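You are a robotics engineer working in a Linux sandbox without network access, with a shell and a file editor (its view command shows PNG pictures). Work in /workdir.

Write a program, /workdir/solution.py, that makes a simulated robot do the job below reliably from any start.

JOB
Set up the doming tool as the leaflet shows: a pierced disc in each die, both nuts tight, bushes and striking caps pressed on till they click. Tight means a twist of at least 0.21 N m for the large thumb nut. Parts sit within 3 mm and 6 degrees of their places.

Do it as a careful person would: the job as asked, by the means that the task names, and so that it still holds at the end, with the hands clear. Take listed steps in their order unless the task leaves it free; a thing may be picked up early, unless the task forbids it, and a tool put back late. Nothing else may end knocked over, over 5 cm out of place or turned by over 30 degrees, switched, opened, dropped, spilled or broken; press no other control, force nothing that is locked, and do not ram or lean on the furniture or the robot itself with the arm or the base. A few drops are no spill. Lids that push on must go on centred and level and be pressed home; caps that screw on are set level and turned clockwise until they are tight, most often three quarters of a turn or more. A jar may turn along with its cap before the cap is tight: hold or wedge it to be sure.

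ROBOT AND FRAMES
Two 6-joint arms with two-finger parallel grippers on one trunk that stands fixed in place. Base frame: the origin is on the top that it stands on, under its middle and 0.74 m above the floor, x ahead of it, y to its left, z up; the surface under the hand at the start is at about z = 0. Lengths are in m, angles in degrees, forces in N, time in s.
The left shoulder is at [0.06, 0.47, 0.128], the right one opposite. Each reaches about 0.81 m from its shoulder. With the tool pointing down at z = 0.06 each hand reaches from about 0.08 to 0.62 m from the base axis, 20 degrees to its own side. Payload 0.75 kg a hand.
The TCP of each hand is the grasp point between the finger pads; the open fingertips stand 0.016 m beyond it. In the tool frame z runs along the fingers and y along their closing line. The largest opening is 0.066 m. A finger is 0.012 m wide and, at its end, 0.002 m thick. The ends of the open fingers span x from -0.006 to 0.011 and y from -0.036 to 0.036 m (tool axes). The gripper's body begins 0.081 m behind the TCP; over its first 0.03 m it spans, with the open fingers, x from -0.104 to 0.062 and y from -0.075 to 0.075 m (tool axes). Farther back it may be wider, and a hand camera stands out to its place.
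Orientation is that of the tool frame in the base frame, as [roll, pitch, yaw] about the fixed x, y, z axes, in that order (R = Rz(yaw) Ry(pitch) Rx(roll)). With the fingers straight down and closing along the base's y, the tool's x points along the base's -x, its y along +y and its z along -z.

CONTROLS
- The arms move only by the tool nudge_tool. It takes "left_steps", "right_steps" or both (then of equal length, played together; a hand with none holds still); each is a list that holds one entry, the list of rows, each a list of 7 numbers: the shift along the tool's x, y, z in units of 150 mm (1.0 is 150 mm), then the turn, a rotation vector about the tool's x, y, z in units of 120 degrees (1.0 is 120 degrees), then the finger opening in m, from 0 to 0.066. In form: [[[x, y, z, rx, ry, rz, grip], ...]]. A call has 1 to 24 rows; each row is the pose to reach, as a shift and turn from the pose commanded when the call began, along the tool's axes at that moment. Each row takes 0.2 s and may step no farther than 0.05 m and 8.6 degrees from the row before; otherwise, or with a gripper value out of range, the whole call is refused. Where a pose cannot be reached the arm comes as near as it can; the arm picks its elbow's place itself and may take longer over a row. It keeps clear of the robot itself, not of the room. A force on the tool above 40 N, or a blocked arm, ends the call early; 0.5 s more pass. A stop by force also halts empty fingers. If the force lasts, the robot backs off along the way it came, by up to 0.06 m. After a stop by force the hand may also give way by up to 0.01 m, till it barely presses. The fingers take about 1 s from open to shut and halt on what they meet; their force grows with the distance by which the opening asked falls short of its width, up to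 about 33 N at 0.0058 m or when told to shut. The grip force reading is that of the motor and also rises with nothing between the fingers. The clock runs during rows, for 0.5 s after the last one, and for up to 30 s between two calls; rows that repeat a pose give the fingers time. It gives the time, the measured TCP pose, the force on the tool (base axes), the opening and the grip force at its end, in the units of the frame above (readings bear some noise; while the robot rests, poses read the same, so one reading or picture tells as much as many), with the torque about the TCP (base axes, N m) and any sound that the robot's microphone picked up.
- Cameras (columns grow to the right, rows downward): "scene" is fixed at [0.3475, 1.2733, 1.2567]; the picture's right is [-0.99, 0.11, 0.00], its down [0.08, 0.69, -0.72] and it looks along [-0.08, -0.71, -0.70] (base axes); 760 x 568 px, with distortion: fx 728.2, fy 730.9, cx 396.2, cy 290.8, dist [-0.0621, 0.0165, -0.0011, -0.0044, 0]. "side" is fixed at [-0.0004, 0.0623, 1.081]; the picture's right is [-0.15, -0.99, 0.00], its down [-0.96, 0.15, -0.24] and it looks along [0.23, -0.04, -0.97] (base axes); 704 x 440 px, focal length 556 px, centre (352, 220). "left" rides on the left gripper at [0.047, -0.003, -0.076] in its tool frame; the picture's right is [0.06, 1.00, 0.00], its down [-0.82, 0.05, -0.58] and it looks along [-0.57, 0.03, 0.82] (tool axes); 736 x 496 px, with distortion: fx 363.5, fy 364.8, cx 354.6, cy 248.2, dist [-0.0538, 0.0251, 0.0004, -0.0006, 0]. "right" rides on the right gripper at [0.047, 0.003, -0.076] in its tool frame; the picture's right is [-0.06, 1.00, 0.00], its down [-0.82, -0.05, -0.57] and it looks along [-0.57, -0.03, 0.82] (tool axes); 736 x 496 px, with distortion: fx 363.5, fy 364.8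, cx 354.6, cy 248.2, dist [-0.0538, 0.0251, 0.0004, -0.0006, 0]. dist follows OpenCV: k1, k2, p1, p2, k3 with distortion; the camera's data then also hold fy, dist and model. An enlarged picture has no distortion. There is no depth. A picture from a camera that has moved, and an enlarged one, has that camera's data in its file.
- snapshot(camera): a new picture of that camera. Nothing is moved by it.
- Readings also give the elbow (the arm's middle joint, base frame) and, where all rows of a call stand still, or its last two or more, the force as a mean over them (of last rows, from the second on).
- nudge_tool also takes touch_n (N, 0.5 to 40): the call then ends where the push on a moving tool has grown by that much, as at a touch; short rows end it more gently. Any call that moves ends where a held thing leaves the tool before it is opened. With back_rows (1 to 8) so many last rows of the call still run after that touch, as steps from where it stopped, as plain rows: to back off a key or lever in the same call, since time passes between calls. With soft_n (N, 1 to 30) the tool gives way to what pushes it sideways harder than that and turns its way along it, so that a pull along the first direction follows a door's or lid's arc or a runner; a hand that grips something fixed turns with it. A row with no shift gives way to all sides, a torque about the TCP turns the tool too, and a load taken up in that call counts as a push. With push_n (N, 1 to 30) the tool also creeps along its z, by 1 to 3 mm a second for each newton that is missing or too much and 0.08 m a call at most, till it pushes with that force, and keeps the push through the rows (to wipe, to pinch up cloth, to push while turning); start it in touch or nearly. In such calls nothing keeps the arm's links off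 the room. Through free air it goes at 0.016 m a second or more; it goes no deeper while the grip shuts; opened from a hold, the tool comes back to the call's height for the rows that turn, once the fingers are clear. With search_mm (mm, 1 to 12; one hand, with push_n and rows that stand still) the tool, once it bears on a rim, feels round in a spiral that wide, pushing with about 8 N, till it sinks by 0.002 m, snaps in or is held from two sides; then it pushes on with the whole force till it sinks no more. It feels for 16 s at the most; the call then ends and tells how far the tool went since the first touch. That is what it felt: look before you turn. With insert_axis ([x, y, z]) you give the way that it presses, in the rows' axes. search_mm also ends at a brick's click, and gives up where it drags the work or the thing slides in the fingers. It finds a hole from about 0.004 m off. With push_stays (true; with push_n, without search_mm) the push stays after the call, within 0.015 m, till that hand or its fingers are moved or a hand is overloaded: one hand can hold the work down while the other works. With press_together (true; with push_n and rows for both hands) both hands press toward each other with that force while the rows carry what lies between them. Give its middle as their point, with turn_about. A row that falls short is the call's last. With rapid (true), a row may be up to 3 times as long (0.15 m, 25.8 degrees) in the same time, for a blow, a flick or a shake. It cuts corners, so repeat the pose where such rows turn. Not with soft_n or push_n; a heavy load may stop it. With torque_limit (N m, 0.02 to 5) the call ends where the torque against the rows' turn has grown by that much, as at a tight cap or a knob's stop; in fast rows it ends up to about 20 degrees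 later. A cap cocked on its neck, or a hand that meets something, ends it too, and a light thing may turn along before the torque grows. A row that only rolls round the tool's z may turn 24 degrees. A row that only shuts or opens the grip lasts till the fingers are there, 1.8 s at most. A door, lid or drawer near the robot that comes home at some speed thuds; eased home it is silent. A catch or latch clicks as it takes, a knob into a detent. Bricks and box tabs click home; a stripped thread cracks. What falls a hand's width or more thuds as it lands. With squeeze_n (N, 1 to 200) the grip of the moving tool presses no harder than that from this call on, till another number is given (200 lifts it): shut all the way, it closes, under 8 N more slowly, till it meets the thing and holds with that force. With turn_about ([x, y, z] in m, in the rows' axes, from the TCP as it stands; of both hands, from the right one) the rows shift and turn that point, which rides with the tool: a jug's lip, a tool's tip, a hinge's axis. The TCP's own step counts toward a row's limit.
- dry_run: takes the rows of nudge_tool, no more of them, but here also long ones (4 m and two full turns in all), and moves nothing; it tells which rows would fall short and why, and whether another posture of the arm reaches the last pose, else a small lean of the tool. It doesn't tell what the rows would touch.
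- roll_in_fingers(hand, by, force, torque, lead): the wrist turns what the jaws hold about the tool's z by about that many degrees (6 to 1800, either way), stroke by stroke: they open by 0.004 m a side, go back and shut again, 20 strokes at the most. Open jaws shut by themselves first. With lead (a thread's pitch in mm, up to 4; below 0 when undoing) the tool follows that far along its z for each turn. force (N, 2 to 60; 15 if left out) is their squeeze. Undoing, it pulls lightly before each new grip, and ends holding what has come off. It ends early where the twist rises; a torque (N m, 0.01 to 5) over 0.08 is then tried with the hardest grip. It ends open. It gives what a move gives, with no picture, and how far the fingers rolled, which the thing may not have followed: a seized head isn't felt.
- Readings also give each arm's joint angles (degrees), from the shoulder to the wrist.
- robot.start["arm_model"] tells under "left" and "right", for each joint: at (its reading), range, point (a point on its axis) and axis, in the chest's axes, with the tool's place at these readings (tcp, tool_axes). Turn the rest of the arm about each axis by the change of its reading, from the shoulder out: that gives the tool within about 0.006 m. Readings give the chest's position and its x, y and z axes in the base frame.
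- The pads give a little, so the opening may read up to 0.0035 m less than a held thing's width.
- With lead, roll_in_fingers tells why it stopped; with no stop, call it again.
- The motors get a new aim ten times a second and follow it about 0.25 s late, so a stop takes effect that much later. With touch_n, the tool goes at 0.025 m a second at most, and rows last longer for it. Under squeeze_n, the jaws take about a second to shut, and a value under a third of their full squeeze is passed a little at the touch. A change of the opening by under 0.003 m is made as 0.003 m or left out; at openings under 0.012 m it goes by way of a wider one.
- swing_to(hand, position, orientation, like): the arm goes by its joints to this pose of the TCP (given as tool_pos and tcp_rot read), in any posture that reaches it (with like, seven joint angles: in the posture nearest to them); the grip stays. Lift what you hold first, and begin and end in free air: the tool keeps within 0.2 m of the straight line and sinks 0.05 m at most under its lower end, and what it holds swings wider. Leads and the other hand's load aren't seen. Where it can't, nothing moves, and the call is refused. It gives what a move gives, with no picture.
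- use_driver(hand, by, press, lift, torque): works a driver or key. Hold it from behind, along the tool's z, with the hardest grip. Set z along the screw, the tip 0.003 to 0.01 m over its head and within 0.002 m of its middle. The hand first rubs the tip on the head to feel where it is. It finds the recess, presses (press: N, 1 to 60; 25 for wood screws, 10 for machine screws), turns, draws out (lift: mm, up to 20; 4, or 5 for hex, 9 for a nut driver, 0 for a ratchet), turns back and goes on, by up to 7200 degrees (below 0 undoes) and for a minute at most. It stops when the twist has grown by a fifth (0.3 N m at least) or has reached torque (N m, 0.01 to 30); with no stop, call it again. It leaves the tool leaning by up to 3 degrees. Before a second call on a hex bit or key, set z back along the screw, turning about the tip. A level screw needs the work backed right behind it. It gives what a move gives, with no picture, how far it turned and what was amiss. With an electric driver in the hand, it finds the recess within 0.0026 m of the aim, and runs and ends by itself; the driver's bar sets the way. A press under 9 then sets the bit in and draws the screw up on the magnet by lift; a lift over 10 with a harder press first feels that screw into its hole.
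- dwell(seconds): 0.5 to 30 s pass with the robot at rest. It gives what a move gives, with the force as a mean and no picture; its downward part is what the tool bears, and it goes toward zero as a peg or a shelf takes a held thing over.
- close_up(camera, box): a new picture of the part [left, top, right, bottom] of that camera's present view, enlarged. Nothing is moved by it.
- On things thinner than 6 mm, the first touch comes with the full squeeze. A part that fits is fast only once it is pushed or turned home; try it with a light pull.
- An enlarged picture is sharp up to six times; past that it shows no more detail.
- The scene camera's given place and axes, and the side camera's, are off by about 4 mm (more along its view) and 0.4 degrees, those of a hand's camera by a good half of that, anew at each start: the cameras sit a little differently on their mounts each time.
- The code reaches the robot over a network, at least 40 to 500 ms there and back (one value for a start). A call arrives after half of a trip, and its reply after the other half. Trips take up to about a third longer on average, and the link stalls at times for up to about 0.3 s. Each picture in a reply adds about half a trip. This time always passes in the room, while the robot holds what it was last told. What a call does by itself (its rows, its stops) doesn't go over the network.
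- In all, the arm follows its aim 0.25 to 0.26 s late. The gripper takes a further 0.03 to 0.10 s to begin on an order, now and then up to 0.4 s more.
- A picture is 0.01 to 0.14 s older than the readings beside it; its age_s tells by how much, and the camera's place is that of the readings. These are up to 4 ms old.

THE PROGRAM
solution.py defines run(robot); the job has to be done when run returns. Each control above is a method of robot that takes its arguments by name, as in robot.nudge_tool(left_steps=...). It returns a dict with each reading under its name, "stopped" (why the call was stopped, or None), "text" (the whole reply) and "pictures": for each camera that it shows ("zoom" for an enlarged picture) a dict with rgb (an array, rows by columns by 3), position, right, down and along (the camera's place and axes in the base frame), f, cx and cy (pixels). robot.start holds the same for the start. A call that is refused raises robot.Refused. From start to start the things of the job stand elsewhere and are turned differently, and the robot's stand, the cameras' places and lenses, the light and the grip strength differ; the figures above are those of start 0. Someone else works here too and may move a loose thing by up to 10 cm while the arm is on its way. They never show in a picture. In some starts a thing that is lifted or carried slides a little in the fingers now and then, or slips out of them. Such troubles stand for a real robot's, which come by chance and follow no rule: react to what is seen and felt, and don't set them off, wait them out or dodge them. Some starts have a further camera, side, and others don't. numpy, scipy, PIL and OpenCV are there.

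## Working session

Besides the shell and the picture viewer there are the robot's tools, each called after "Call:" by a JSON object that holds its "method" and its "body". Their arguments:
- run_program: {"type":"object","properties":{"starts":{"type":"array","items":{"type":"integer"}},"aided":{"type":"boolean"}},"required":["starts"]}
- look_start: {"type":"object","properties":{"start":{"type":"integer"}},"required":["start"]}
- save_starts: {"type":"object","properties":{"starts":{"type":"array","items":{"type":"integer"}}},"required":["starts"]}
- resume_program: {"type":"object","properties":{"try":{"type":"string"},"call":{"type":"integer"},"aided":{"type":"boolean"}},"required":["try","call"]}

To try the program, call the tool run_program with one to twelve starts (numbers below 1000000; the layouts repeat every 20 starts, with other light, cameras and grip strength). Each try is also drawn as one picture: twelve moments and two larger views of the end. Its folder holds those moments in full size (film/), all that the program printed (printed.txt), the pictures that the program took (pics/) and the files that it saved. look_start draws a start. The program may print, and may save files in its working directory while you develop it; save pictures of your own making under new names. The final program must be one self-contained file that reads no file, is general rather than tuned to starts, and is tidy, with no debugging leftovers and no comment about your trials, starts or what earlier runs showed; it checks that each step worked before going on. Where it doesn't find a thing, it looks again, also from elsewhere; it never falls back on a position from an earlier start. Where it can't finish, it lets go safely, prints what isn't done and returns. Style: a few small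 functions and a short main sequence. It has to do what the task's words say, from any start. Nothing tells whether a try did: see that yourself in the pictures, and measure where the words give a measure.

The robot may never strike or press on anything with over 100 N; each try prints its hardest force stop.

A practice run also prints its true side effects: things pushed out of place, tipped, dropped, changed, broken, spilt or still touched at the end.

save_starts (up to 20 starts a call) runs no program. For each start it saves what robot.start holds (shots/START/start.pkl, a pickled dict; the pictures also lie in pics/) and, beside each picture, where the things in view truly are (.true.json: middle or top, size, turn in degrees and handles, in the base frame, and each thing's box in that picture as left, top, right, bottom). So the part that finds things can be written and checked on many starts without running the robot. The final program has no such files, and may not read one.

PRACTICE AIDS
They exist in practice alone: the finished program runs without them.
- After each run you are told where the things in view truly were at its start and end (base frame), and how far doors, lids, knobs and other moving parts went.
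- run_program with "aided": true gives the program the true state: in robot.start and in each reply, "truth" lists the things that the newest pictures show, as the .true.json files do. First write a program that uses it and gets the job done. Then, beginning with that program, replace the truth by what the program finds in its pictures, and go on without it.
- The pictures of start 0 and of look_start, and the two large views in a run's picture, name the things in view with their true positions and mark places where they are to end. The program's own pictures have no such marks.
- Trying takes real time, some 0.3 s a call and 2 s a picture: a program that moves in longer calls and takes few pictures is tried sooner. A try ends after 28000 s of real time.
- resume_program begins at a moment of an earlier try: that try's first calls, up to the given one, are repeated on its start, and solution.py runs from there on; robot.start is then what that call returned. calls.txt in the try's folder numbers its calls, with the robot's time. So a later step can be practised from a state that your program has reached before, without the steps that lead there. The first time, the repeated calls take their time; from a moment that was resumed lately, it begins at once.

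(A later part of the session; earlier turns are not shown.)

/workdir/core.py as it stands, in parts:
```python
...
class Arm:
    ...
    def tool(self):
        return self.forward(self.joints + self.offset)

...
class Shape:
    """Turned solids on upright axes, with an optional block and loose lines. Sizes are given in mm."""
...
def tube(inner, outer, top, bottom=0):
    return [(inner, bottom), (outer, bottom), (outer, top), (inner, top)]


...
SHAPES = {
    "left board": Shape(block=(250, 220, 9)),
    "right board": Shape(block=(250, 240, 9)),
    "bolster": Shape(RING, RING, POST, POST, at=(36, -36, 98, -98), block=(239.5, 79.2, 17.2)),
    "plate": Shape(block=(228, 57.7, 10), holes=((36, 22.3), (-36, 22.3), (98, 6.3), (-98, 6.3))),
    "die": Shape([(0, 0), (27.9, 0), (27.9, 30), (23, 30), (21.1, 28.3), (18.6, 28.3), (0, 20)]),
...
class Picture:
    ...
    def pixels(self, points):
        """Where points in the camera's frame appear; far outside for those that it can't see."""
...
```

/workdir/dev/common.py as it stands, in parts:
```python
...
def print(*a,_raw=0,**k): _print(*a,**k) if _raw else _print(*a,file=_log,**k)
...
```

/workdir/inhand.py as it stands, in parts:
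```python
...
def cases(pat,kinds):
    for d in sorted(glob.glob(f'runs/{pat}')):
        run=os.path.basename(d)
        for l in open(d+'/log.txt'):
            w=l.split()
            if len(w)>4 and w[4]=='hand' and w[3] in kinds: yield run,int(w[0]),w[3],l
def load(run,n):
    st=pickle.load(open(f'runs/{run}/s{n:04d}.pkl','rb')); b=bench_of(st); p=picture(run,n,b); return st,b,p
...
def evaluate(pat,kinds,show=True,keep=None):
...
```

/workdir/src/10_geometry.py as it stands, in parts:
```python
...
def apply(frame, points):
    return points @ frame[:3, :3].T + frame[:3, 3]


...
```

```bash
cd /workdir && cat src/85_fasten.py src/90_main.py; cat dev/common.py; cat build.py
```

```text
# ---------------------------------------------------------------- fastening

STROKE = 140 * DEG
NUT_GRIP = np.array([1.2, 0, 20]) * MM
PRESS_TIPS = np.array([6, 0, 16.6]) * MM
PRESS_SPANS = {"bush": 0.044, "cap": 0.012}
DIE_TOP = 47.5


def hover_upright(bench, point, wrist, opening):
    """Bring the hand that best reaches this point over it, fingers straight down, with this wrist angle."""
    def over(arm):
        return pose(hand_axes(arm.inverse(pose(hand_axes(0), point))[0] - wrist), point)

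    bench.use(max(bench.arms, key=lambda arm: min(arm.margin(over(arm)), 15 * DEG) + 3 * DEG * (arm is bench.arm)))
    bench.arm.grip = opening
    bench.travel(over(bench.arm))
    return bench.arm


def see_nut(bench, nut):
    seen = close_pose([bench.arm.look()], "nut", [nut.frame], box_of_shifts(3, 1, np.arange(-3, 2)), bench.things(nut),
                      spread(1, 2, 0.5))
    note("check", bench.arm, nut, seen.frame, seen.score)
    if seen.score < 0.65:
        raise Setback("it isn't on its post")
    nut.frame = pose(nut.frame[:3, :3], seen.frame[:3, 3])


def screw_down(arm, nut, lean_on):
    """One clockwise stroke. Returns the twist that the nut then resists; the fingers end open."""
    arm.settle(nut.frame[:3, 3], NUT_GRIP)
    arm.set_grip(0)
    arm.bear_down(lean_on)
    arm.roll(STROKE - arm.aim[5], 12 * DEG, torque_limit=0.2)
    twists = [0]
    if arm.stopped:
        for _ in range(3):
            arm.roll(3 * DEG)
            twists.append(-arm.tool[:3, 2] @ arm.torque)
    else:
        arm.bear_down(-lean_on)
    note("stroke", arm, nut, None, twists)
    arm.set_grip(open_for("nut"))
    return np.mean(twists[-2:])


def tighten(bench, nut, home):
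    """Turn the nut down its post, stroke by stroke, till it sits on the washer and resists a full twist."""
    arm, twist = hover_upright(bench, nut.frame[:3, 3] + 0.04 * Z, -STROKE, open_for("nut")), 0
    for _ in range(14):
        see_nut(bench, nut)
        gap = nut.frame[2, 3] - home[2, 3]
        if twist > 0.38 and gap < 2 * MM:
            return
        twist = screw_down(arm, nut, 3 * (gap > 5 * MM))
        arm.move(aligned_upright(arm.tool, nut.frame[:3, 3] + 0.032 * Z), step=0.012)
        arm.roll(-STROKE - arm.aim[5])
    raise Setback("it doesn't get tight")


def aligned_upright(tool, point):
    return pose(hand_axes(np.arctan2(tool[1, 0], tool[0, 0]) + np.pi), point)


def touch(arm, place):
    """Set the fingertips down lightly on this place."""
    arm.move(shifted(arm.tool, place + 0.01 * Z - apply(arm.tool, PRESS_TIPS)), step=0.012)
    arm.settle(place + 0.004 * Z, PRESS_TIPS)
    arm.creep(place - 0.002 * Z, PRESS_TIPS, free=False)


def centre_disc(bench, x):
    """Slide a disc that lies on the die's rim into the recess, by closing the fingertips on it from two sides."""
    for wrist in 0, 90 * DEG:
        arm = hover_upright(bench, bench.place(x, DIE_TOP + 40)[:3, 3], wrist, 0.054)
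        bench.see_assembly([arm.look()])
        touch(arm, bench.place(x, DIE_TOP)[:3, 3])
        arm.set_grip(0.041)
        arm.set_grip(0.054)
        arm.move(shifted(arm.tool, 0.04 * Z), step=0.015)


def press(bench, part, home):
    """Press the part home with the fingertips till it clicks, or till it is home under the hardest press."""
    top = (part.shape.height - 0.0005) * Z
    arm = hover_upright(bench, part.frame[:3, 3] + top + 0.04 * Z, 0, PRESS_SPANS[part.kind])
    follow(bench, arm.look(), part)
    touch(arm, part.frame[:3, 3] + top)
    for _ in range(9):
        note("press", arm, None, part.frame[:3, 3] + top, PRESS_TIPS)
        if clicked(bench) or norm(arm.force) > 32:
            break
        arm.bear_down(4)
    gap = apply(arm.tool, PRESS_TIPS)[2] - home[2, 3] - top[2]
    pressed_hard = arm.force[2] > 28 and gap < 1.2 * MM
    arm.move(shifted(arm.tool, 0.04 * Z), step=0.015)
    if not clicked(bench) and not pressed_hard:
        raise Setback("it hasn't clicked")


def clicked(bench):
    return any(word in arm.heard for arm in bench.arms for word in ("snap", "click"))
# ---------------------------------------------------------------- the job

# In the leaflet's order. In mm on the bolster: the seats' x; the height of the part's foot where it enters, where it
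# is let go and where it then sits; and how much farther fastening takes it.
Step = namedtuple("Step", "kind xs entry release seat travel fasten", defaults=(0, None))
STEPS = [Step("die", (36, -36), 23.5, 17.5, 17.5),
         Step("disc", (36, -36), 51.2, 51.2, 45.8),
         Step("sleeve", (98, -98), 91, 17.5, 17.5),
         Step("plate", (0,), 91, 59.7, 59.7),
         Step("washer", (98, -98), 91, 73, 69.7),
         Step("nut", (98, -98), 91, 80.7, 80.7, 7, tighten),
         Step("bush", (36, -36), 69.7, 61.3, 61.3, 1, press),
         Step("punch", (36, -36), 82, 46.4, 46.4),
         Step("cap", (36, -36), 116.1, 111, 109.5, 1.5, press)]


def find_one(bench, kind):
    """The loose parts of this kind, after searching the table strip by strip if none is known."""
    left, right = (board.frame[1, 3] for board in bench.fixed[:2])
    for share in 0.5, 0, 1, 0.25, 0.75, -0.25, 1.25, None:
        parts = [part for part in bench.loose if part.kind == kind]
        if parts or share is None:
            return parts
        bench.search(bench.look_again(left + share * (right - left)))


def carry(bench, step, x):
    """Take a part one leg toward its seat. Returns the part once it sits there."""
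    seat, rise = bench.place(x, step.release), (step.entry - step.release + 12) * MM
    legs = [plan(bench, part, seat, rise) for part in find_one(bench, step.kind)]
    leg = min(legs, key=lambda each: each.cost, default=Leg())
    note("leg", leg.arm, leg, seat)
    if not leg.arm:
        bench.loose = [part for part in bench.loose if part.kind != step.kind]
        raise Setback("no part was found that the fingers can take")
    pick(bench, leg)
    if leg.goal is not seat:
        return set_down(bench, leg.goal)
    for arm in bench.arms:
        arm.heard = ""
    insert(bench, step, x)
    release(bench)
    part = check_seat(bench, [bench.arm.look()], step, x) or inspect_seat(bench, step, x)
    if not part:
        raise Setback("it doesn't sit in its seat")
    return part


def inspect_seat(bench, step, x):
    """Look at a seat closely from two sides. Returns the part if it sits there; notes one that is caught askew."""
    over = bench.place(x, step.entry + 30)[:3, 3] + SHAPES[step.kind].height * Z
    for nudges_left in 3, 2, 1, 0:
        pictures = [hover_upright(bench, over, wrist * DEG, WIDE_OPEN).look() for wrist in (-60, 60)]
        part = check_seat(bench, pictures, step, x)
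        askew = not part and find_askew(bench, pictures, step, x)
        if not (nudges_left and askew and askew.kind == "disc" and askew.lowest < (DIE_TOP + 3) * MM):
            break
        centre_disc(bench, x)
    bench.loose += [askew] if askew else []
    return part


def free_hand(bench):
    """Leave on the table what the hand still holds, upright if it can be; or else just open the hand."""
    arm, part, options = bench.arm, bench.held, []
    if bench.hand_is_full():
        for place in resting_places(bench, part, part.kind not in FLAT):
            as_held = pose(hand_axes(arm.inverse(place)[0]), place[:3, 3]) @ inv(bench.grasp)
            for goal in place, shifted(as_held, (0.002 - Thing(part.kind, as_held).lowest) * Z):
                cost = best_stance(bench, arm, part, raised(bench, goal), bench.grasp, 0.03)[0] - 5 * goal[2, 2]
                options.append((cost + 8 * (np.sin(2 * tilt(goal)) > 0.02), goal))
        set_down(bench, min(options, key=lambda pair: pair[0])[1])
    else:
        release(bench)


def recover(bench, step, x):
    """Take stock about the place where the hand met trouble. Returns the part if it sits in its seat after all."""
    y = bench.arm.tool[1, 3]
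    free_hand(bench)
    pictures = bench.look_again(y)
    bench.forget_moved(pictures)
    bench.search(pictures)
    return bench.missing(step.kind) and inspect_seat(bench, step, x)


def install(bench, step, x):
    """Seat and fasten one part, taking stock and trying anew after each setback."""
    part, trouble = None, None
    for _ in range(12):
        try:
            part = recover(bench, step, x) if trouble else None
            trouble, part = None, part or carry(bench, step, x)
            if part and step.fasten:
                step.fasten(bench, part, bench.place(x, step.seat - step.travel))
                part.frame = bench.place(x, step.seat - step.travel)
            if part:
                return
        except Setback as setback:
            print(f"{step.kind}: {setback}")
            bench.assembly = [thing for thing in bench.assembly if thing is not part]
            trouble = setback
    raise Setback(f"gave up on a {step.kind}")


def withdraw(bench):
    """Let go of what the hand holds and take it clear of the work."""
    for action in free_hand, release:
        with suppress(Setback):
            if bench.held:
                action(bench)
    with suppress(Setback):
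        bench.park()


def run(robot):
    bench = Bench(robot)
    to_do = [(step, x) for step in STEPS for x in step.xs]
    try:
        bench.survey()
        while to_do:
            install(bench, *to_do[0])
            to_do.pop(0)
    except (Setback, robot.Refused) as reason:
        print(f"Stopped: {reason}. Not done:", ", ".join(step.kind for step, _ in to_do))
    withdraw(bench)
import pickle, time, os, json, sys, traceback
np.set_printoptions(precision=1, suppress=True, linewidth=200)
_log=open('log.txt','w',buffering=1); _print=print
_moves=open('moves.txt','w',buffering=1)
def print(*a,_raw=0,**k): _print(*a,**k) if _raw else _print(*a,file=_log,**k)
class Spy:
    def __init__(s, robot, n=0): s.r=robot; s.n=n; s.start=robot.start; s.Refused=robot.Refused; s.last=None; s.t=0
    def __getattr__(s, k):
        f=getattr(s.r,k)
        def g(**kw):
            s.n+=1; r=f(**kw); s.last=r; s.t=r.get('t',s.t)
            if r.get('stopped') and 'torque grew' not in r['stopped']:
                d=DEV['bench'].arm.side; print('   STOP',s.n,k,r['stopped'][:70],r[d+'_tool_pos'],r[d+'_ft_force'],r[d+'_joint angles'])
                s.n+=1; cv2.imwrite('o%04d_stop.jpg'%s.n,s.r.snapshot(camera='scene')['pictures']['scene']['rgb'][...,::-1])
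            if k=='nudge_tool' and DEV['bench']:
                d=DEV['bench'].arm.side; print(s.n,len(kw[d+'_steps'][0]),r[d+'_tool_pos'],r[d+'_tcp_rot'],r[d+'_ft_force'],r[d+'_joint angles'],r[d+'_opening'],file=_moves,_raw=1)
            if r.get('heard'): print('   HEARD',s.n,r['heard'])
            if k=='snapshot': DEV['rgb']=r['pictures'][kw['camera']]['rgb']; DEV['truth']=r.get('truth')
            return r
        return g
DEV=dict(pic=None,k=0,bench=None,spy=None,truth=None,all=[])
_look=Arm.look
def look(self):
    p=DEV['pic']=_look(self); DEV['drawn']=None; p.rgb=DEV['rgb']; p.n=DEV['spy'].n; dump(DEV['bench'],'s%04d.pkl'%p.n); DEV['all']=DEV['all'][-13:]+[p]; return p
Arm.look=look
def overlay(things, tag, p=None):
    if p is not None and p is not DEV['pic']: DEV['pic']=p; DEV['drawn']=None
    p=DEV['pic']
    if DEV['drawn'] is None:
        DEV['drawn']=(255*(p.rgb/255.)**.7).astype(np.uint8); DEV['drawn']=cv2.resize(DEV['drawn'],None,fx=2,fy=2,interpolation=cv2.INTER_CUBIC); DEV['name']='o%04d_%s.jpg'%(p.n,tag)
    o=DEV['drawn']
    for t,others,col in things:
        P,_=p.outline(t.shape,t.frame,others)
        if len(P):
            for u,v in (p.pixels(apply(inv(p.camera)@t.frame,P))+.5)*2-.5: cv2.circle(o,(int(u*16),int(v*16)),16,col,-1,cv2.LINE_AA,4)
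    cv2.imwrite(DEV['name'],o[...,::-1],[1,80])
def f1(v): return '['+' '.join('%.1f'%x for x in v)+']'
def diff(a,b): return '%s%s'%(f1((b[:3,3]-a[:3,3])/MM),f1(turn_vector(b[:3,:3]@a[:3,:3].T)/DEG))
def note(what, arm, part, frame=None, score=None):
    b=DEV['bench']; head='%4d %4.0fs %s %s %s'%(DEV['spy'].n,DEV['spy'].t,arm.side[0] if arm else '-',getattr(part,'kind',''),what)
    if what in('seat','check'):
        print(head,diff(part.frame,frame),'%.2f'%score); overlay([(Thing(part.kind,frame),b.things(part),(0,255,0))],what+part.kind)
    elif what=='hand':
        g=inv(arm.tool)@frame; g0=inv(b.grasp); print(head,diff(g0,g),'%.2f %.2f'%tuple(r.score for r in score),'SLID' if frame is score[1].frame else ''); overlay([(Thing(part.kind,frame),[],(0,255,0))],what+part.kind)
    elif what=='assembly':
        print(head,diff(part.frame,frame),'%.2f'%score); T=[Thing(t.kind,frame@inv(part.frame)@t.frame) for t in b.assembly]
        overlay([(t,[u for u in T if u is not t]+b.loose+[b.held]*bool(b.held),(255,0,255)) for t in T],what)
    elif what=='grip': print(head,'open %.1f'%(arm.opening/MM),f1((arm.tool[:3,3]-part.frame[:3,3])/MM))
    elif what in('lower','press','lowered'):
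        DEV['low']=DEV.get('low','')+' %s%.0f'%(f1((apply(arm.tool,score)-frame)/MM),arm.force[2])
        if what!='lower': print(head,DEV.pop('low'),'%.1f'%(arm.opening/MM))
    elif what=='stroke': print(head,f1((arm.tool[:3,3]-part.frame[:3,3])/MM),round(arm.joints[5]/DEG),f1(np.array(score[1:])*100))
    elif what=='leg':
        if arm: print(head,part.part.kind,f1(part.part.middle/MM),'lean %.0f'%(np.arccos(np.clip(part.frame[2,2],-1,1))/DEG),'tool %.0f pitch %.0f cost %.1f'%(tilt(part.tool)/DEG,tilt(inv(part.frame)@part.tool)/DEG,part.cost),'' if part.goal is frame else 'STAGE '+f1(part.goal[:3,3]/MM)+f1(part.goal[:3,2]))
    elif what=='found':
        print(head,' '.join('%s%s%s%.2f'%(t.kind[:3],(t.middle/MM).round().astype(int).tolist(),'T%.0f:'%(np.arccos(np.clip(t.frame[2,2],-1,1))/DEG) if t.frame[2,2]<.997 else '',getattr(t,'score',0)) for t in b.loose).replace(', ',','),'MISSING %s'%list(filter(b.missing,PARTS)) if list(filter(b.missing,PARTS)) else '')
        for p in DEV['all'][-(14 if DEV['spy'].n<45 else 6):]: overlay([(t,[],(0,255,0)) for t in b.loose],'found',p)
def save(b,tag):
    dump(b,'ck%04d.pkl'%DEV['spy'].n); print('== checkpoint',DEV['spy'].n,tag,time.strftime('%X'))
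def dump(b,name):
    st=dict(held=b.held and (b.held.kind,b.held.frame),grasp=b.grasp,truth=DEV['truth'],arms=[{k:v for k,v in a.__dict__.items() if k!='robot'} for a in b.arms],active=b.arms.index(b.arm),done=DEV['done'],**{k:[(t.kind,t.frame) for t in getattr(b,k)] for k in('fixed','loose','assembly')})
    pickle.dump(st,open(name,'wb'))
def begin(robot):
    cfg=json.load(open('/workdir/dev/resume.json')) if robot.start.get('t',0)>0 else None
    spy=DEV['spy']=Spy(robot,cfg['call'] if cfg else 0); DEV['done']=0
    if not cfg:
        b=DEV['bench']=Bench(spy); b.survey(); save(b,'survey'); return b
    st=pickle.load(open('/workdir/runs/%s/ck%04d.pkl'%(cfg['try'],cfg['call']),'rb')); b=DEV['bench']=Bench.__new__(Bench); b.arms=[]; b.held=b.grasp=None; b.tried=[]; DEV['done']=st['done']
    for d in st['arms']: a=Arm.__new__(Arm); a.__dict__=d; a.robot=spy; b.arms.append(a)
    b.arm=b.arms[st['active']]
    for k in('fixed','loose','assembly'): setattr(b,k,[Thing(*t) for t in st[k]])
    return b
def run(robot):
    b=begin(robot); todo=[(step,x) for step in STEPS for x in step.xs]
    lim=json.load(open('/workdir/dev/resume.json')).get('upto',99)
    try:
        while DEV['done']<min(len(todo),lim):
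            install(b,*todo[DEV['done']]); DEV['done']+=1; save(b,todo[DEV['done']-1][0].kind)
        print('DONE')
    except (Setback,robot.Refused) as e: print('GAVE UP',e)
    withdraw(b)
import sys,glob
parts=[open(f).read().rstrip('\n') for f in sorted(glob.glob('/workdir/src/*.py'))]
text='\n\n\n'.join(parts)+'\n'
open('/workdir/core.py','w').write(text)
for h in sys.argv[1:]:
    if h!='final': text+='\n\n'+open('/workdir/dev/common.py').read()+'\n'+open(f'/workdir/dev/{h}.py').read()
if sys.argv[1:]: open('/workdir/solution.py','w').write(text)
```

```bash
cd /workdir && cat inhand.py t2.py rp.py; python3 - <<'E'
import json,glob
f=sorted(glob.glob('shots/0/pics/*side*.true.json')+glob.glob('shots/0/pics/*scene*.true.json'))
for t in json.load(open(f[0])): print({k:v for k,v in t.items() if k!='box'})
E
```

```text
from rp import *
import core,sys
core.note=lambda *a,**k:None
NAME={v:k for k,v in KIND.items()}
def cases(pat,kinds):
    for d in sorted(glob.glob(f'runs/{pat}')):
        run=os.path.basename(d)
        for l in open(d+'/log.txt'):
            w=l.split()
            if len(w)>4 and w[4]=='hand' and w[3] in kinds: yield run,int(w[0]),w[3],l
def load(run,n):
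    st=pickle.load(open(f'runs/{run}/s{n:04d}.pkl','rb')); b=bench_of(st); p=picture(run,n,b); return st,b,p
def true_err(st,b,p):
    T=st['truth']; held=b.held
    c=[np.array(t['centre']) for t in T if t['name']==NAME[held.kind]]
    bol=[t for t in T if t['name']=='die bolster']
    if not c or not bol: return None
    c=min(c,key=lambda c:norm(c-held.middle))
    if norm(c-held.middle)>0.02: return None
    # offset of my world near here: from seated neighbours, else bolster
    offs=[]
    for t in b.assembly:
        if t.kind in('die','sleeve','bush') :
            tc=[np.array(x['centre']) for x in T if x['name']==NAME[t.kind]]
            if tc:
                tc=min(tc,key=lambda c:norm(c-t.middle))
                if norm(tc-t.middle)<0.015: offs.append((norm((t.middle-held.middle)[:2]),t.middle-tc))
    off=min(offs,key=lambda o:o[0]) if offs else (1,0)
    if off[0]>0.02: off=(0,b.assembly[0].middle-np.array(bol[0]['centre']))
    return (held.middle-c-off[1])

def evaluate(pat,kinds,show=True,keep=None):
  E={}; prev=None
  for run,n,kind,l in cases(pat,kinds):
    st,b,p=load(run,n)
    log=open(f'runs/{run}/log.txt').read().split('\n'); grip=max(int(x.split()[0]) for x in log if ' grip ' in x and int(x.split()[0])<n)
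    if prev and prev[0]==(run,grip):
        spin=np.arctan2(b.grasp[1,1],b.grasp[0,1])-np.arctan2(prev[1][1,1],prev[1][0,1]); b.grasp=prev[1]; prev[2]+=1
    else: prev=[(run,grip),None,0]
    g0=prev[1]=b.grasp
    if prev[2]>4: continue
    try: see_in_hand(b,p)
    except Setback: continue
    prev[1]=b.grasp
    if norm((b.held.middle-b.assembly[0].middle)[:2])>0.115: continue
    b.see_assembly([p]); e=true_err(st,b,p)
    if e is None: continue
    if kind=='punch': e=e-2.4*MM*Z
    R=b.arm.tool[:3,:3]; h=unit(np.cross(R[:,1],Z)); h*=np.sign(h@R[:,0]); e=np.array([e@h,e@R[:,1],e[2]])/MM
    tt=min((t for t in st['truth'] if t['name']==NAME[kind]),key=lambda t:norm(t['centre']-b.held.middle))['tilt']; te=tilt(b.held.frame)/DEG-min(tt,180-tt)
    E.setdefault(kind,[]).append(np.r_[e,te])
    if keep is not None: keep.append((run,n,b,p,e))
    if show and (norm(e[:2])>2.2 or abs(e[2])>3 or abs(te)>3): print(run[1:3]+run[9:],n,b.arm.side[0],kind,'err',e.round(1),'%.0f'%te,'tool %.0f'%(tilt(b.arm.tool)/DEG),'foot',(inv(b.grasp)[:3,3]/MM).round(1),'moved',((inv(b.grasp)-inv(g0))[:3,3]/MM).round(1))
  for k,e in E.items(): e=np.array(e); print(k,len(e),'median',np.median(e,0).round(2),'mad',(1.48*np.median(abs(e-np.median(e,0)),0)).round(2),'rms',np.sqrt((e**2).mean(0)).round(2))
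if __name__=='__main__': evaluate(sys.argv[1],sys.argv[2].split(','))
from inhand import *
def tile(run,n,fit=True,half=75,k=3.3):
    st,b,p=load(run,n)
    if fit: see_in_hand(b,p)
    h=b.held; c=p.pixels(apply(inv(p.camera),h.middle)); x0,y0=(c-half).astype(int)
    im=(255*(p.rgb/255.)**.7).astype(np.uint8); M=np.float32([[k,0,-k*x0+k/2-.5],[0,k,-k*y0+k/2-.5]]); o=cv2.warpAffine(im,M,(int(2*half*k),)*2,flags=cv2.INTER_CUBIC)
    P,_=p.unmasked().outline(h.shape,h.frame)
    for u,v in p.pixels(apply(inv(p.camera)@h.frame,P))@M[:,:2].T+M[:,2]: cv2.circle(o,(int(u*16),int(v*16)),20,(255,0,0),-1,cv2.LINE_AA,4)
    cv2.putText(o,f'{run[1:3]}{run[9:]} {n}',(5,16),0,.5,(255,255,0),1); return o
if __name__=='__main__':
    T=[tile(*a) for a in [('032_start3',321),('035_start10',321),('035_start10',455),('035_start9',281),('035_start9',259),('035_start3',408)]]
    cv2.imwrite('v/a.png',np.vstack([np.hstack(T[:3]),np.hstack(T[3:])])[...,::-1])
from core import *
import pickle,glob,json,re,os
from devlib import crop,tiles,dots,draw,KIND
def bench_of(st):
    b=Bench.__new__(Bench); b.arms=[]; b.held=b.grasp=None; b.tried=[]
    for d in st['arms']: a=Arm.__new__(Arm); a.__dict__=dict(d); b.arms.append(a)
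    b.arm=b.arms[st['active']]
    for k in('fixed','loose','assembly'): setattr(b,k,[Thing(*t) for t in st[k]])
    if st.get('held'): b.held,b.grasp=Thing(*st['held']),st['grasp']
    return b
def snaps(run):
    calls=[int(l.split()[0]) for l in open(f'/workdir/runs/{run}/calls.txt') if 'snapshot' in l]
    F=[f for f in sorted(glob.glob(f'/workdir/runs/{run}/pics/*.png'),key=lambda f:int(os.path.basename(f).split('_')[0])) if not os.path.basename(f).startswith('000_')]
    return dict(zip(calls[len(calls)-len(F):],F))
def picture(run,n,b,opening=None):
    f=snaps(run)[n]; d=json.load(open(f[:-3]+'json')); d['rgb']=cv2.imread(f)[...,::-1].copy()
    a=b.arms['right' in os.path.basename(f)]
    if opening: a.opening=opening
    p=Picture(a,d); p.rgb=d['rgb']; a.joints=p.joints; b.arm=a; return p
def ck(run,n):
    f=[f for f in sorted(glob.glob(f'/workdir/runs/{run}/ck*.pkl')) if int(f[-8:-4])<=n][-1]
    return bench_of(pickle.load(open(f,'rb')))
def rectify(p,frame,half=0.026,size=380,z=0.0009):
    g=np.stack(np.meshgrid(np.linspace(-half,half,size),np.linspace(half,-half,size),[z]),-1)[:,:,0]
    uv=p.pixels(apply(inv(p.camera)@frame,g)).astype(np.float32)
    return cv2.remap(p.rgb,uv,None,cv2.INTER_CUBIC)Traceback (most recent call last):
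  File "<stdin>", line 3, in <module>
AttributeError: 'str' object has no attribute 'items'
```

```bash
cd /workdir && cat > t4.py <<'E'
from t2 import *
import sys
def big(run,n,half=62,k=6):
    st,b,p=load(run,n); h=b.held; c=p.pixels(apply(inv(p.camera),h.middle if 0 else apply(b.arm.tool@inv(b.grasp),h.shape.middle))); x0,y0=(c-half).astype(int)
    im=p.rgb[y0:y0+2*half,x0:x0+2*half].astype(float); im=np.clip(im/np.percentile(im,80)*190,0,255).astype(np.uint8)
    return cv2.resize(im,None,fx=k,fy=k,interpolation=cv2.INTER_CUBIC)
C=list(cases('035*',['nut'])); print(len(C),[(c[0],c[1]) for c in C][::4])
sel=[C[i] for i in (0,12,22,30)]
T=[big(c[0],c[1]) for c in sel]
cv2.imwrite('v/a.png',np.vstack([np.hstack(T[:2]),np.hstack(T[2:])])[...,::-1])
E
python3 t4.py; python3 - <<'E'
import json,glob
f=sorted(glob.glob('/workdir/shots/0/pics/*.true.json'))
d=json.load(open(f[0])); print(type(d), list(d)[:5])
for ff in f:
  d=json.load(open(ff))
  for t in d['things'] if isinstance(d,dict) and 'things' in d else []:
    if 'nut' in t['name'] or 'washer' in t['name']: print({k:v for k,v in t.items() if k!='box'})
E
```

```text
42 [('035_start10', 311), ('035_start10', 432), ('035_start11', 295), ('035_start11', 437), ('035_start3', 567), ('035_start4', 444), ('035_start6', 408), ('035_start6', 544), ('035_start7', 247), ('035_start7', 377), ('035_start8', 376)]
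<class 'dict'> ['time_s', 'things']
{'name': 'thick washer', 'centre': [0.285, 0.365, 0.021], 'size': [0.023, 0.024, 0.004], 'yaw': -90.0, 'tilt': 0, 'foot_top_z': [0.019, 0.023]}
{'name': 'thick washer', 'centre': [0.285, 0.25, 0.021], 'size': [0.023, 0.024, 0.004], 'yaw': -90.0, 'tilt': 0, 'foot_top_z': [0.019, 0.023]}
{'name': 'large thumb nut', 'centre': [0.243, 0.325, 0.017], 'size': [0.029, 0.029, 0.015], 'yaw': -90.0, 'tilt': 0, 'foot_top_z': [0.009, 0.024]}
{'name': 'large thumb nut', 'centre': [0.404, 0.151, 0.008], 'size': [0.029, 0.029, 0.015], 'yaw': 11.0, 'tilt': 0, 'foot_top_z': [0.0, 0.015]}
{'name': 'thick washer', 'centre': [0.285, 0.365, 0.021], 'size': [0.023, 0.024, 0.004], 'yaw': -90.0, 'tilt': 0, 'foot_top_z': [0.019, 0.023]}
{'name': 'thick washer', 'centre': [0.285, 0.25, 0.021], 'size': [0.023, 0.024, 0.004], 'yaw': -90.0, 'tilt': 0, 'foot_top_z': [0.019, 0.023]}
{'name': 'large thumb nut', 'centre': [0.243, 0.325, 0.017], 'size': [0.029, 0.029, 0.015], 'yaw': -90.0, 'tilt': 0, 'foot_top_z': [0.009, 0.024]}
{'name': 'large thumb nut', 'centre': [0.404, 0.151, 0.008], 'size': [0.029, 0.029, 0.015], 'yaw': 11.0, 'tilt': 0, 'foot_top_z': [0.0, 0.015]}
{'name': 'thick washer', 'centre': [0.285, 0.365, 0.021], 'size': [0.023, 0.024, 0.004], 'yaw': -90.0, 'tilt': 0, 'foot_top_z': [0.019, 0.023]}
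{'name': 'thick washer', 'centre': [0.285, 0.25, 0.021], 'size': [0.023, 0.024, 0.004], 'yaw': -90.0, 'tilt': 0, 'foot_top_z': [0.019, 0.023]}
{'name': 'large thumb nut', 'centre': [0.243, 0.325, 0.017], 'size': [0.029, 0.029, 0.015], 'yaw': -90.0, 'tilt': 0, 'foot_top_z': [0.009, 0.024]}
{'name': 'large thumb nut', 'centre': [0.404, 0.151, 0.008], 'size': [0.029, 0.029, 0.015], 'yaw': 11.0, 'tilt': 0, 'foot_top_z': [0.0, 0.015]}
{'name': 'thick washer', 'centre': [0.285, 0.365, 0.021], 'size': [0.023, 0.024, 0.004], 'yaw': -90.0, 'tilt': 0, 'foot_top_z': [0.019, 0.023]}
{'name': 'thick washer', 'centre': [0.285, 0.25, 0.021], 'size': [0.023, 0.024, 0.004], 'yaw': -90.0, 'tilt': 0, 'foot_top_z': [0.019, 0.023]}
{'name': 'large thumb nut', 'centre': [0.243, 0.325, 0.017], 'size': [0.029, 0.029, 0.015], 'yaw': -90.0, 'tilt': 0, 'foot_top_z': [0.009, 0.024]}
{'name': 'large thumb nut', 'centre': [0.404, 0.151, 0.008], 'size': [0.029, 0.029, 0.015], 'yaw': 11.0, 'tilt': 0, 'foot_top_z': [0.0, 0.015]}
```

View /workdir/v/a.png

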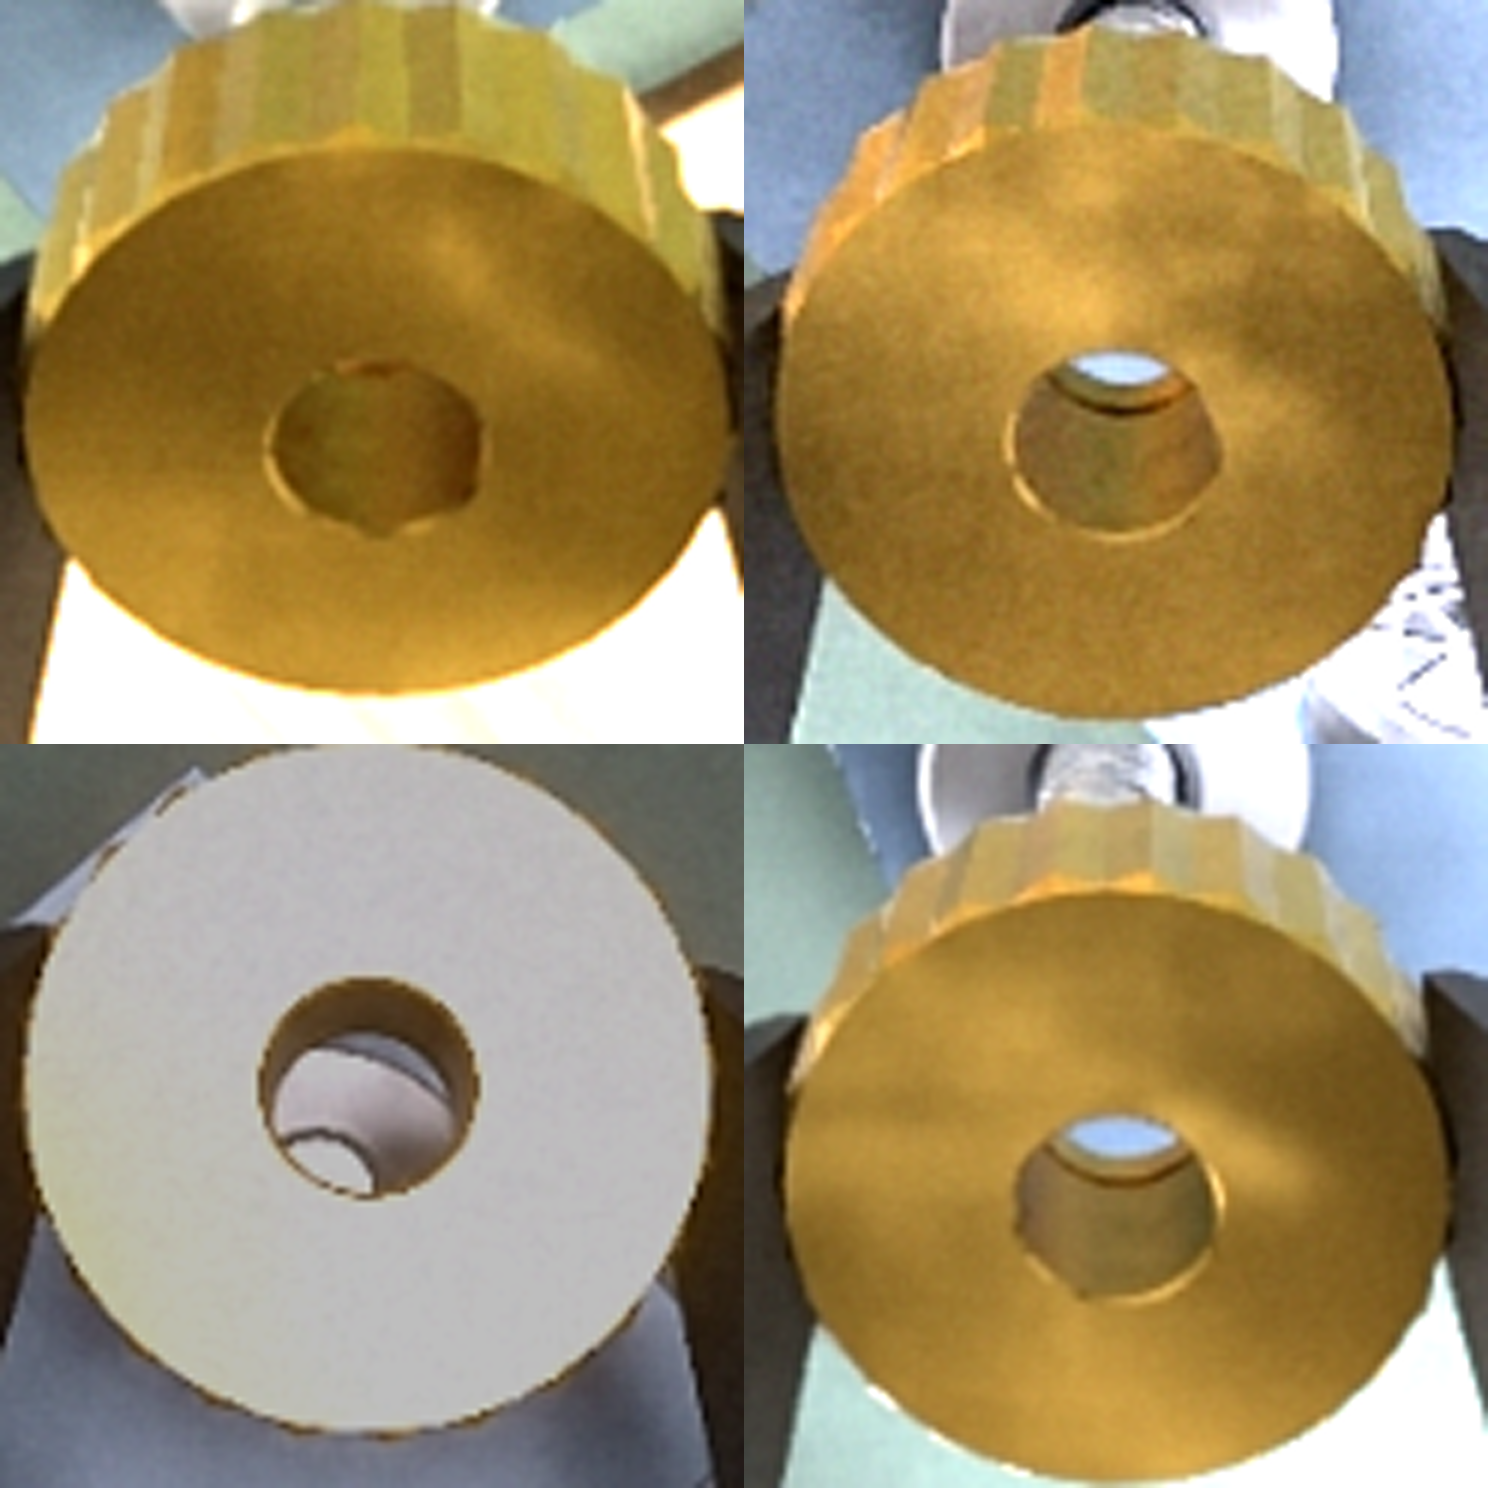

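```bash
cd /workdir && cat > t5.py <<'E'
from inhand import *
import core,sys
V={'old':tube(4,14.7,15),'a':tube(4.35,14.2,15),'b':[(4.35,0),(14.5,0),(14.0,15),(4.35,15)],'c':[(4.4,0.5),(14.6,0.8),(14.0,15),(4.4,15)],'d':[(4.3,0.5),(14.4,0.8),(14.0,15),(4.3,15)]}
for k in sys.argv[1].split(','):
    SHAPES['nut']=Shape(V[k]); print('==',k); evaluate('03[25]*',['nut'])
E
(python3 t5.py a,b > /tmp/o1 & python3 t5.py old,c > /tmp/o2; wait); cat /tmp/o1 /tmp/o2
```

```text
== a
3213 335 r nut err [-1.6  0.1 -1.1] 5 tool 1 foot [ 2.8 -0.2 19. ] moved [-2.6 -0.2 -4.1]
3213 451 r nut err [-2.4 -0.5 -1.3] 1 tool 20 foot [ 6.7 -0.3 20. ] moved [-1.5 -0.3 -0.4]
323 492 l nut err [ 0.9 -0.7  5. ] 2 tool 20 foot [ 2.8  0.  16.1] moved [ 1.7  0.  -3.3]
323 494 l nut err [ 1.1 -0.7  4.9] -3 tool 17 foot [ 2.9  0.  16. ] moved [ 0.2  0.  -0.1]
353 567 l nut err [ 0.8 -1.2  4.5] 1 tool 20 foot [ 2.5 -0.1 15.9] moved [ 1.6 -0.1 -3.3]
353 569 l nut err [ 0.7 -0.5  4.3] 1 tool 20 foot [ 2.5 -0.1 15.9] moved [ 0.1 -0.  -0. ]
354 444 l nut err [1.5 1.8 1.4] -0 tool 31 foot [ 0.3 -0.  15.6] moved [ 1.7 -0.  -3.2]
nut 57 median [ 0.3  -0.12  0.74  0.31] mad [0.79 0.56 0.72 0.85] rms [0.9  0.63 1.54 1.31]
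== b
3213 335 r nut err [-1.7  0.2 -1. ] 6 tool 1 foot [ 2.5 -0.  18.9] moved [-2.9 -0.  -4.2]
323 492 l nut err [ 0.9 -0.6  6. ] 1 tool 20 foot [ 2.9  0.1 15.1] moved [ 1.8  0.1 -4.3]
323 494 l nut err [ 1.  -0.7  5.8] -3 tool 17 foot [ 2.8  0.1 15. ] moved [-0.1 -0.  -0.1]
3511 295 l nut err [-1.8 -0.5 -0.2] 5 tool 0 foot [ 2.9  0.1 18.8] moved [-0.9  0.1 -0.8]
3511 298 l nut err [-1.3 -0.  -0.1] -5 tool 16 foot [ 2.8  0.  18.9] moved [-0.1 -0.1  0. ]
353 567 l nut err [ 0.7 -1.2  5.4] -2 tool 20 foot [ 2.3 -0.1 14.9] moved [ 1.4 -0.1 -4.4]
353 569 l nut err [ 0.6 -0.6  5.3] -1 tool 20 foot [ 2.4 -0.1 14.9] moved [ 0.1 -0.   0. ]
354 316 r nut err [-0.6 -0.5  1.6] 6 tool 0 foot [ 4.3  0.1 16.7] moved [ 0.   0.1 -1.8]
354 318 r nut err [-0.3 -0.4  1.2] 5 tool 0 foot [ 4.3  0.1 16.7] moved [0. 0. 0.]
354 444 l nut err [1.4 1.8 2.5] -0 tool 31 foot [ 0.7 -0.  14.6] moved [ 2.1 -0.  -4.2]
354 446 l nut err [-0.6 -0.5  3.2] -0 tool 37 foot [ 0.8  0.  14.6] moved [ 0.   0.  -0.1]
358 265 l nut err [ 0.1  0.5 -0.8] 5 tool 0 foot [ 3.1  0.  19. ] moved [-0.5  0.  -0.5]
358 267 l nut err [-0.2  0.2 -0.1] 4 tool 1 foot [ 3.1  0.  19. ] moved [ 0.1  0.  -0. ]
nut 57 median [ 0.33 -0.1   0.74  0.53] mad [0.82 0.58 1.09 1.4 ] rms [0.9  0.62 1.93 2.07]
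== old
321 305 l nut err [-0.  -0.3  0.3] 16 tool 1 foot [ 3.3 -0.  19. ] moved [-0.8 -0.   0.4]
321 308 l nut err [0.5 0.2 0.3] -17 tool 16 foot [ 3.5 -0.  18.7] moved [ 0.1 -0.  -0.3]
3213 335 r nut err [-3.1  0.1 -3.9] 6 tool 1 foot [ 1.1 -0.2 21.8] moved [-4.3 -0.2 -1.3]
3213 337 r nut err [-3.4 -0.2 -3.5] -1 tool 3 foot [ 1.2 -0.3 21.8] moved [ 0.1 -0.  -0. ]
3213 451 r nut err [-2.4 -0.3 -1.3] 0 tool 20 foot [ 6.8 -0.1 20.1] moved [-1.4 -0.1 -0.3]
322 423 l nut err [-1.3 -1.8 -1. ] 1 tool 10 foot [ 5.5  0.1 19.6] moved [ 0.1  0.  -0.1]
3510 452 r nut err [-0.3 -0.3  0.1] 16 tool 1 foot [-0.1  0.  19. ] moved [-3.3  0.  -0.2]
3510 455 r nut err [ 1.2 -0.8  0.4] -15 tool 16 foot [ 0.1 -0.1 18.7] moved [ 0.2 -0.2 -0.3]
3511 415 l nut err [-1.8  0.3 -3.5] -3 tool 17 foot [ 1.   0.4 22.1] moved [ 0.   0.2 -0.4]
3511 437 r nut err [ 0.1 -1.1  0. ] 19 tool 0 foot [ 2.5  0.1 19. ] moved [-1.8  0.1 -0.3]
3511 439 r nut err [ 0.1 -0.4 -0.3] 18 tool 1 foot [ 2.5  0.1 19. ] moved [-0.  0.  0.]
354 444 l nut err [ 1.7  1.8 -1.9] -1 tool 31 foot [-1.3  0.  18.6] moved [ 0.1  0.  -0.2]
356 565 r nut err [ 0.6  0.4 -0.2] 17 tool 0 foot [ 0.3  0.1 21.1] moved [-3.5  0.1  1. ]
356 568 r nut err [ 0.8  0.7 -0. ] 4 tool 7 foot [ 0.3  0.1 21.2] moved [-0.  0.  0.]
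nut 57 median [-0.49 -0.03 -0.42  0.48] mad [0.92 0.44 0.96 1.42] rms [1.17 0.63 1.27 6.14]
== c
3213 335 r nut err [-1.4  0.2 -0.6] 5 tool 1 foot [ 2.9 -0.1 18.7] moved [-2.5 -0.1 -4.4]
3213 451 r nut err [-3.1 -0.6 -1.1] 0 tool 20 foot [ 6.   0.1 20.2] moved [-2.1  0.1 -0.1]
322 423 l nut err [-2.1 -1.9 -0.8] 0 tool 10 foot [ 4.6  0.1 19.8] moved [-0.  0.  0.]
323 492 l nut err [ 0.7 -0.8  6.1] -1 tool 20 foot [ 2.4 -0.1 15.2] moved [ 1.4 -0.1 -4.2]
323 494 l nut err [ 0.8 -0.8  5.9] -1 tool 17 foot [ 2.5 -0.1 15. ] moved [ 0.1  0.  -0.2]
353 567 l nut err [ 0.7 -1.2  5.6] -2 tool 20 foot [ 2.4 -0.1 15. ] moved [ 1.5 -0.1 -4.3]
353 569 l nut err [ 0.6 -0.6  5.5] -1 tool 20 foot [ 2.4 -0.1 14.9] moved [ 0.1  0.  -0. ]
354 316 r nut err [-0.4 -0.5  2. ] 5 tool 0 foot [ 4.5  0.  16.7] moved [ 0.2  0.  -1.9]
354 318 r nut err [-0.2 -0.5  1.5] 4 tool 0 foot [ 4.5  0.  16.7] moved [-0. -0.  0.]
354 444 l nut err [1.4 1.7 2.7] -0 tool 31 foot [ 0.6 -0.  14.7] moved [ 2.  -0.  -4.1]
354 446 l nut err [-0.6 -0.5  3.4] -0 tool 37 foot [ 0.7  0.  14.6] moved [ 0.   0.  -0.1]
354 457 l nut err [0.8 0.6 3.1] 1 tool 36 foot [ 0.5 -0.  14.7] moved [-0.1 -0.  -0.1]
nut 57 median [ 0.23 -0.1   0.94  0.31] mad [0.88 0.6  0.87 1.12] rms [1.   0.63 2.03 1.57]
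```

```bash
cd /workdir && sed -i "s/^V=.*/V={'e':tube(4.35,14.45,15),'f':tube(4.45,14.55,15),'g':tube(4.45,14.4,14.6,0.4),'h':tube(4.4,14.5,14.4,0.6)}/" t5.py && (python3 t5.py e,f > /tmp/o1 & python3 t5.py g,h > /tmp/o2; wait); cat /tmp/o1 /tmp/o2
```

```text
== e
3213 335 r nut err [-2.4  0.  -2.4] 5 tool 1 foot [ 2.  -0.2 20.4] moved [-3.4 -0.2 -2.7]
3213 337 r nut err [-2.8 -0.2 -2.1] -2 tool 3 foot [ 2.  -0.3 20.4] moved [ 0. -0. -0.]
3213 451 r nut err [-2.2 -0.8 -1.2] 1 tool 20 foot [ 6.8 -0.1 19.9] moved [-1.4 -0.1 -0.5]
323 492 l nut err [ 0.7 -0.6  3.5] 2 tool 20 foot [ 2.  -0.  17.4] moved [ 0.9 -0.  -2. ]
323 494 l nut err [ 0.7 -0.7  3.4] -3 tool 17 foot [ 2.1 -0.  17.3] moved [ 0.1 -0.  -0.2]
354 444 l nut err [ 1.8  1.8 -1. ] -0 tool 31 foot [-0.7  0.  17.9] moved [ 0.7  0.  -0.9]
nut 57 median [-0.07 -0.13  0.03  0.26] mad [0.82 0.52 0.83 0.81] rms [0.96 0.63 1.07 1.19]
== f
3213 337 r nut err [-2.3 -0.2 -1.6] -3 tool 3 foot [ 2.9 -0.3 19.9] moved [ 0.1 -0.  -0.2]
3213 451 r nut err [-2.3 -0.3 -1.2] 1 tool 20 foot [ 6.8 -0.1 19.9] moved [-1.4 -0.1 -0.4]
3510 314 r nut err [-2.2  0.3 -2.6] -2 tool 6 foot [ 5.3  0.1 20.6] moved [ 0.   0.  -0.1]
354 444 l nut err [ 1.7  1.8 -1.2] -0 tool 31 foot [-0.9  0.  18. ] moved [ 0.5  0.  -0.8]
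nut 57 median [-0.39 -0.12 -0.36  0.3 ] mad [0.77 0.53 0.99 0.87] rms [1.05 0.63 1.18 1.17]
== g
3213 335 r nut err [-1.9  0.1 -1.5] 4 tool 1 foot [ 2.5 -0.2 19.5] moved [-2.9 -0.2 -3.6]
3213 337 r nut err [-2.4 -0.2 -1.1] -3 tool 3 foot [ 2.6 -0.2 19.4] moved [ 0.  -0.  -0.1]
3213 451 r nut err [-3.  -0.6 -1.4] 1 tool 20 foot [ 6.1  0.1 20.1] moved [-2.1  0.1 -0.2]
3213 453 r nut err [-2.5 -0.1 -0.8] 1 tool 20 foot [ 6.1  0.  20.1] moved [ 0.1 -0.  -0.1]
322 423 l nut err [-1.2 -1.9 -0.3] 1 tool 10 foot [ 5.3  0.  18.9] moved [ 0.2  0.  -0.3]
323 492 l nut err [-0.8 -0.4  3.7] 7 tool 20 foot [-0.3  0.1 16.3] moved [-1.3  0.1 -3.2]
323 494 l nut err [-0.2 -0.6  3.7] 7 tool 17 foot [-0.1  0.1 16.1] moved [ 0.2 -0.  -0.1]
353 567 l nut err [-0.4 -1.   3.5] 6 tool 20 foot [-0.2  0.1 15.9] moved [-1.2  0.1 -3.3]
353 569 l nut err [-0.6 -0.4  3.2] 5 tool 20 foot [-0.3  0.1 16. ] moved [-0.1  0.   0. ]
354 444 l nut err [ 1.7  1.8 -1.1] -0 tool 31 foot [-0.9 -0.  17.9] moved [ 0.5 -0.  -0.9]
nut 57 median [-0.26 -0.17  0.4   0.52] mad [0.66 0.54 0.72 0.77] rms [1.01 0.62 1.17 1.95]
== h
3213 335 r nut err [-2.1  0.  -1.8] 4 tool 1 foot [ 2.4 -0.3 19.7] moved [-3.  -0.3 -3.4]
3213 337 r nut err [-2.6 -0.2 -1.3] -3 tool 3 foot [ 2.5 -0.3 19.6] moved [ 0.1 -0.  -0.1]
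3213 451 r nut err [-3.1 -0.6 -1.4] 1 tool 20 foot [ 6.  0. 20.] moved [-2.2  0.  -0.3]
3213 453 r nut err [-2.6 -0.3 -0.7] 1 tool 20 foot [ 6.1 -0.1 19.9] moved [ 0.1 -0.1 -0.1]
322 423 l nut err [-1.3 -1.9 -0.3] 1 tool 10 foot [ 5.2  0.  18.9] moved [ 0.2  0.  -0.3]
323 492 l nut err [ 0.6 -0.6  3.8] 2 tool 20 foot [ 2.1  0.1 17.2] moved [ 1.1  0.1 -2.3]
323 494 l nut err [ 0.7 -0.7  3.7] -3 tool 17 foot [ 2.2  0.1 17. ] moved [ 0.1 -0.  -0.2]
353 567 l nut err [ 0.6 -1.1  3.3] 1 tool 20 foot [ 1.9  0.  17. ] moved [ 1.   0.  -2.3]
353 569 l nut err [ 0.4 -0.4  3.1] 1 tool 20 foot [ 1.9  0.  16.9] moved [ 0.  -0.  -0.1]
354 444 l nut err [ 1.7  1.8 -0.9] -0 tool 31 foot [-0.7  0.  17.7] moved [ 0.7  0.  -1.1]
nut 57 median [-0.38 -0.14  0.17  0.37] mad [0.86 0.55 0.89 0.87] rms [1.09 0.63 1.16 1.11]
```

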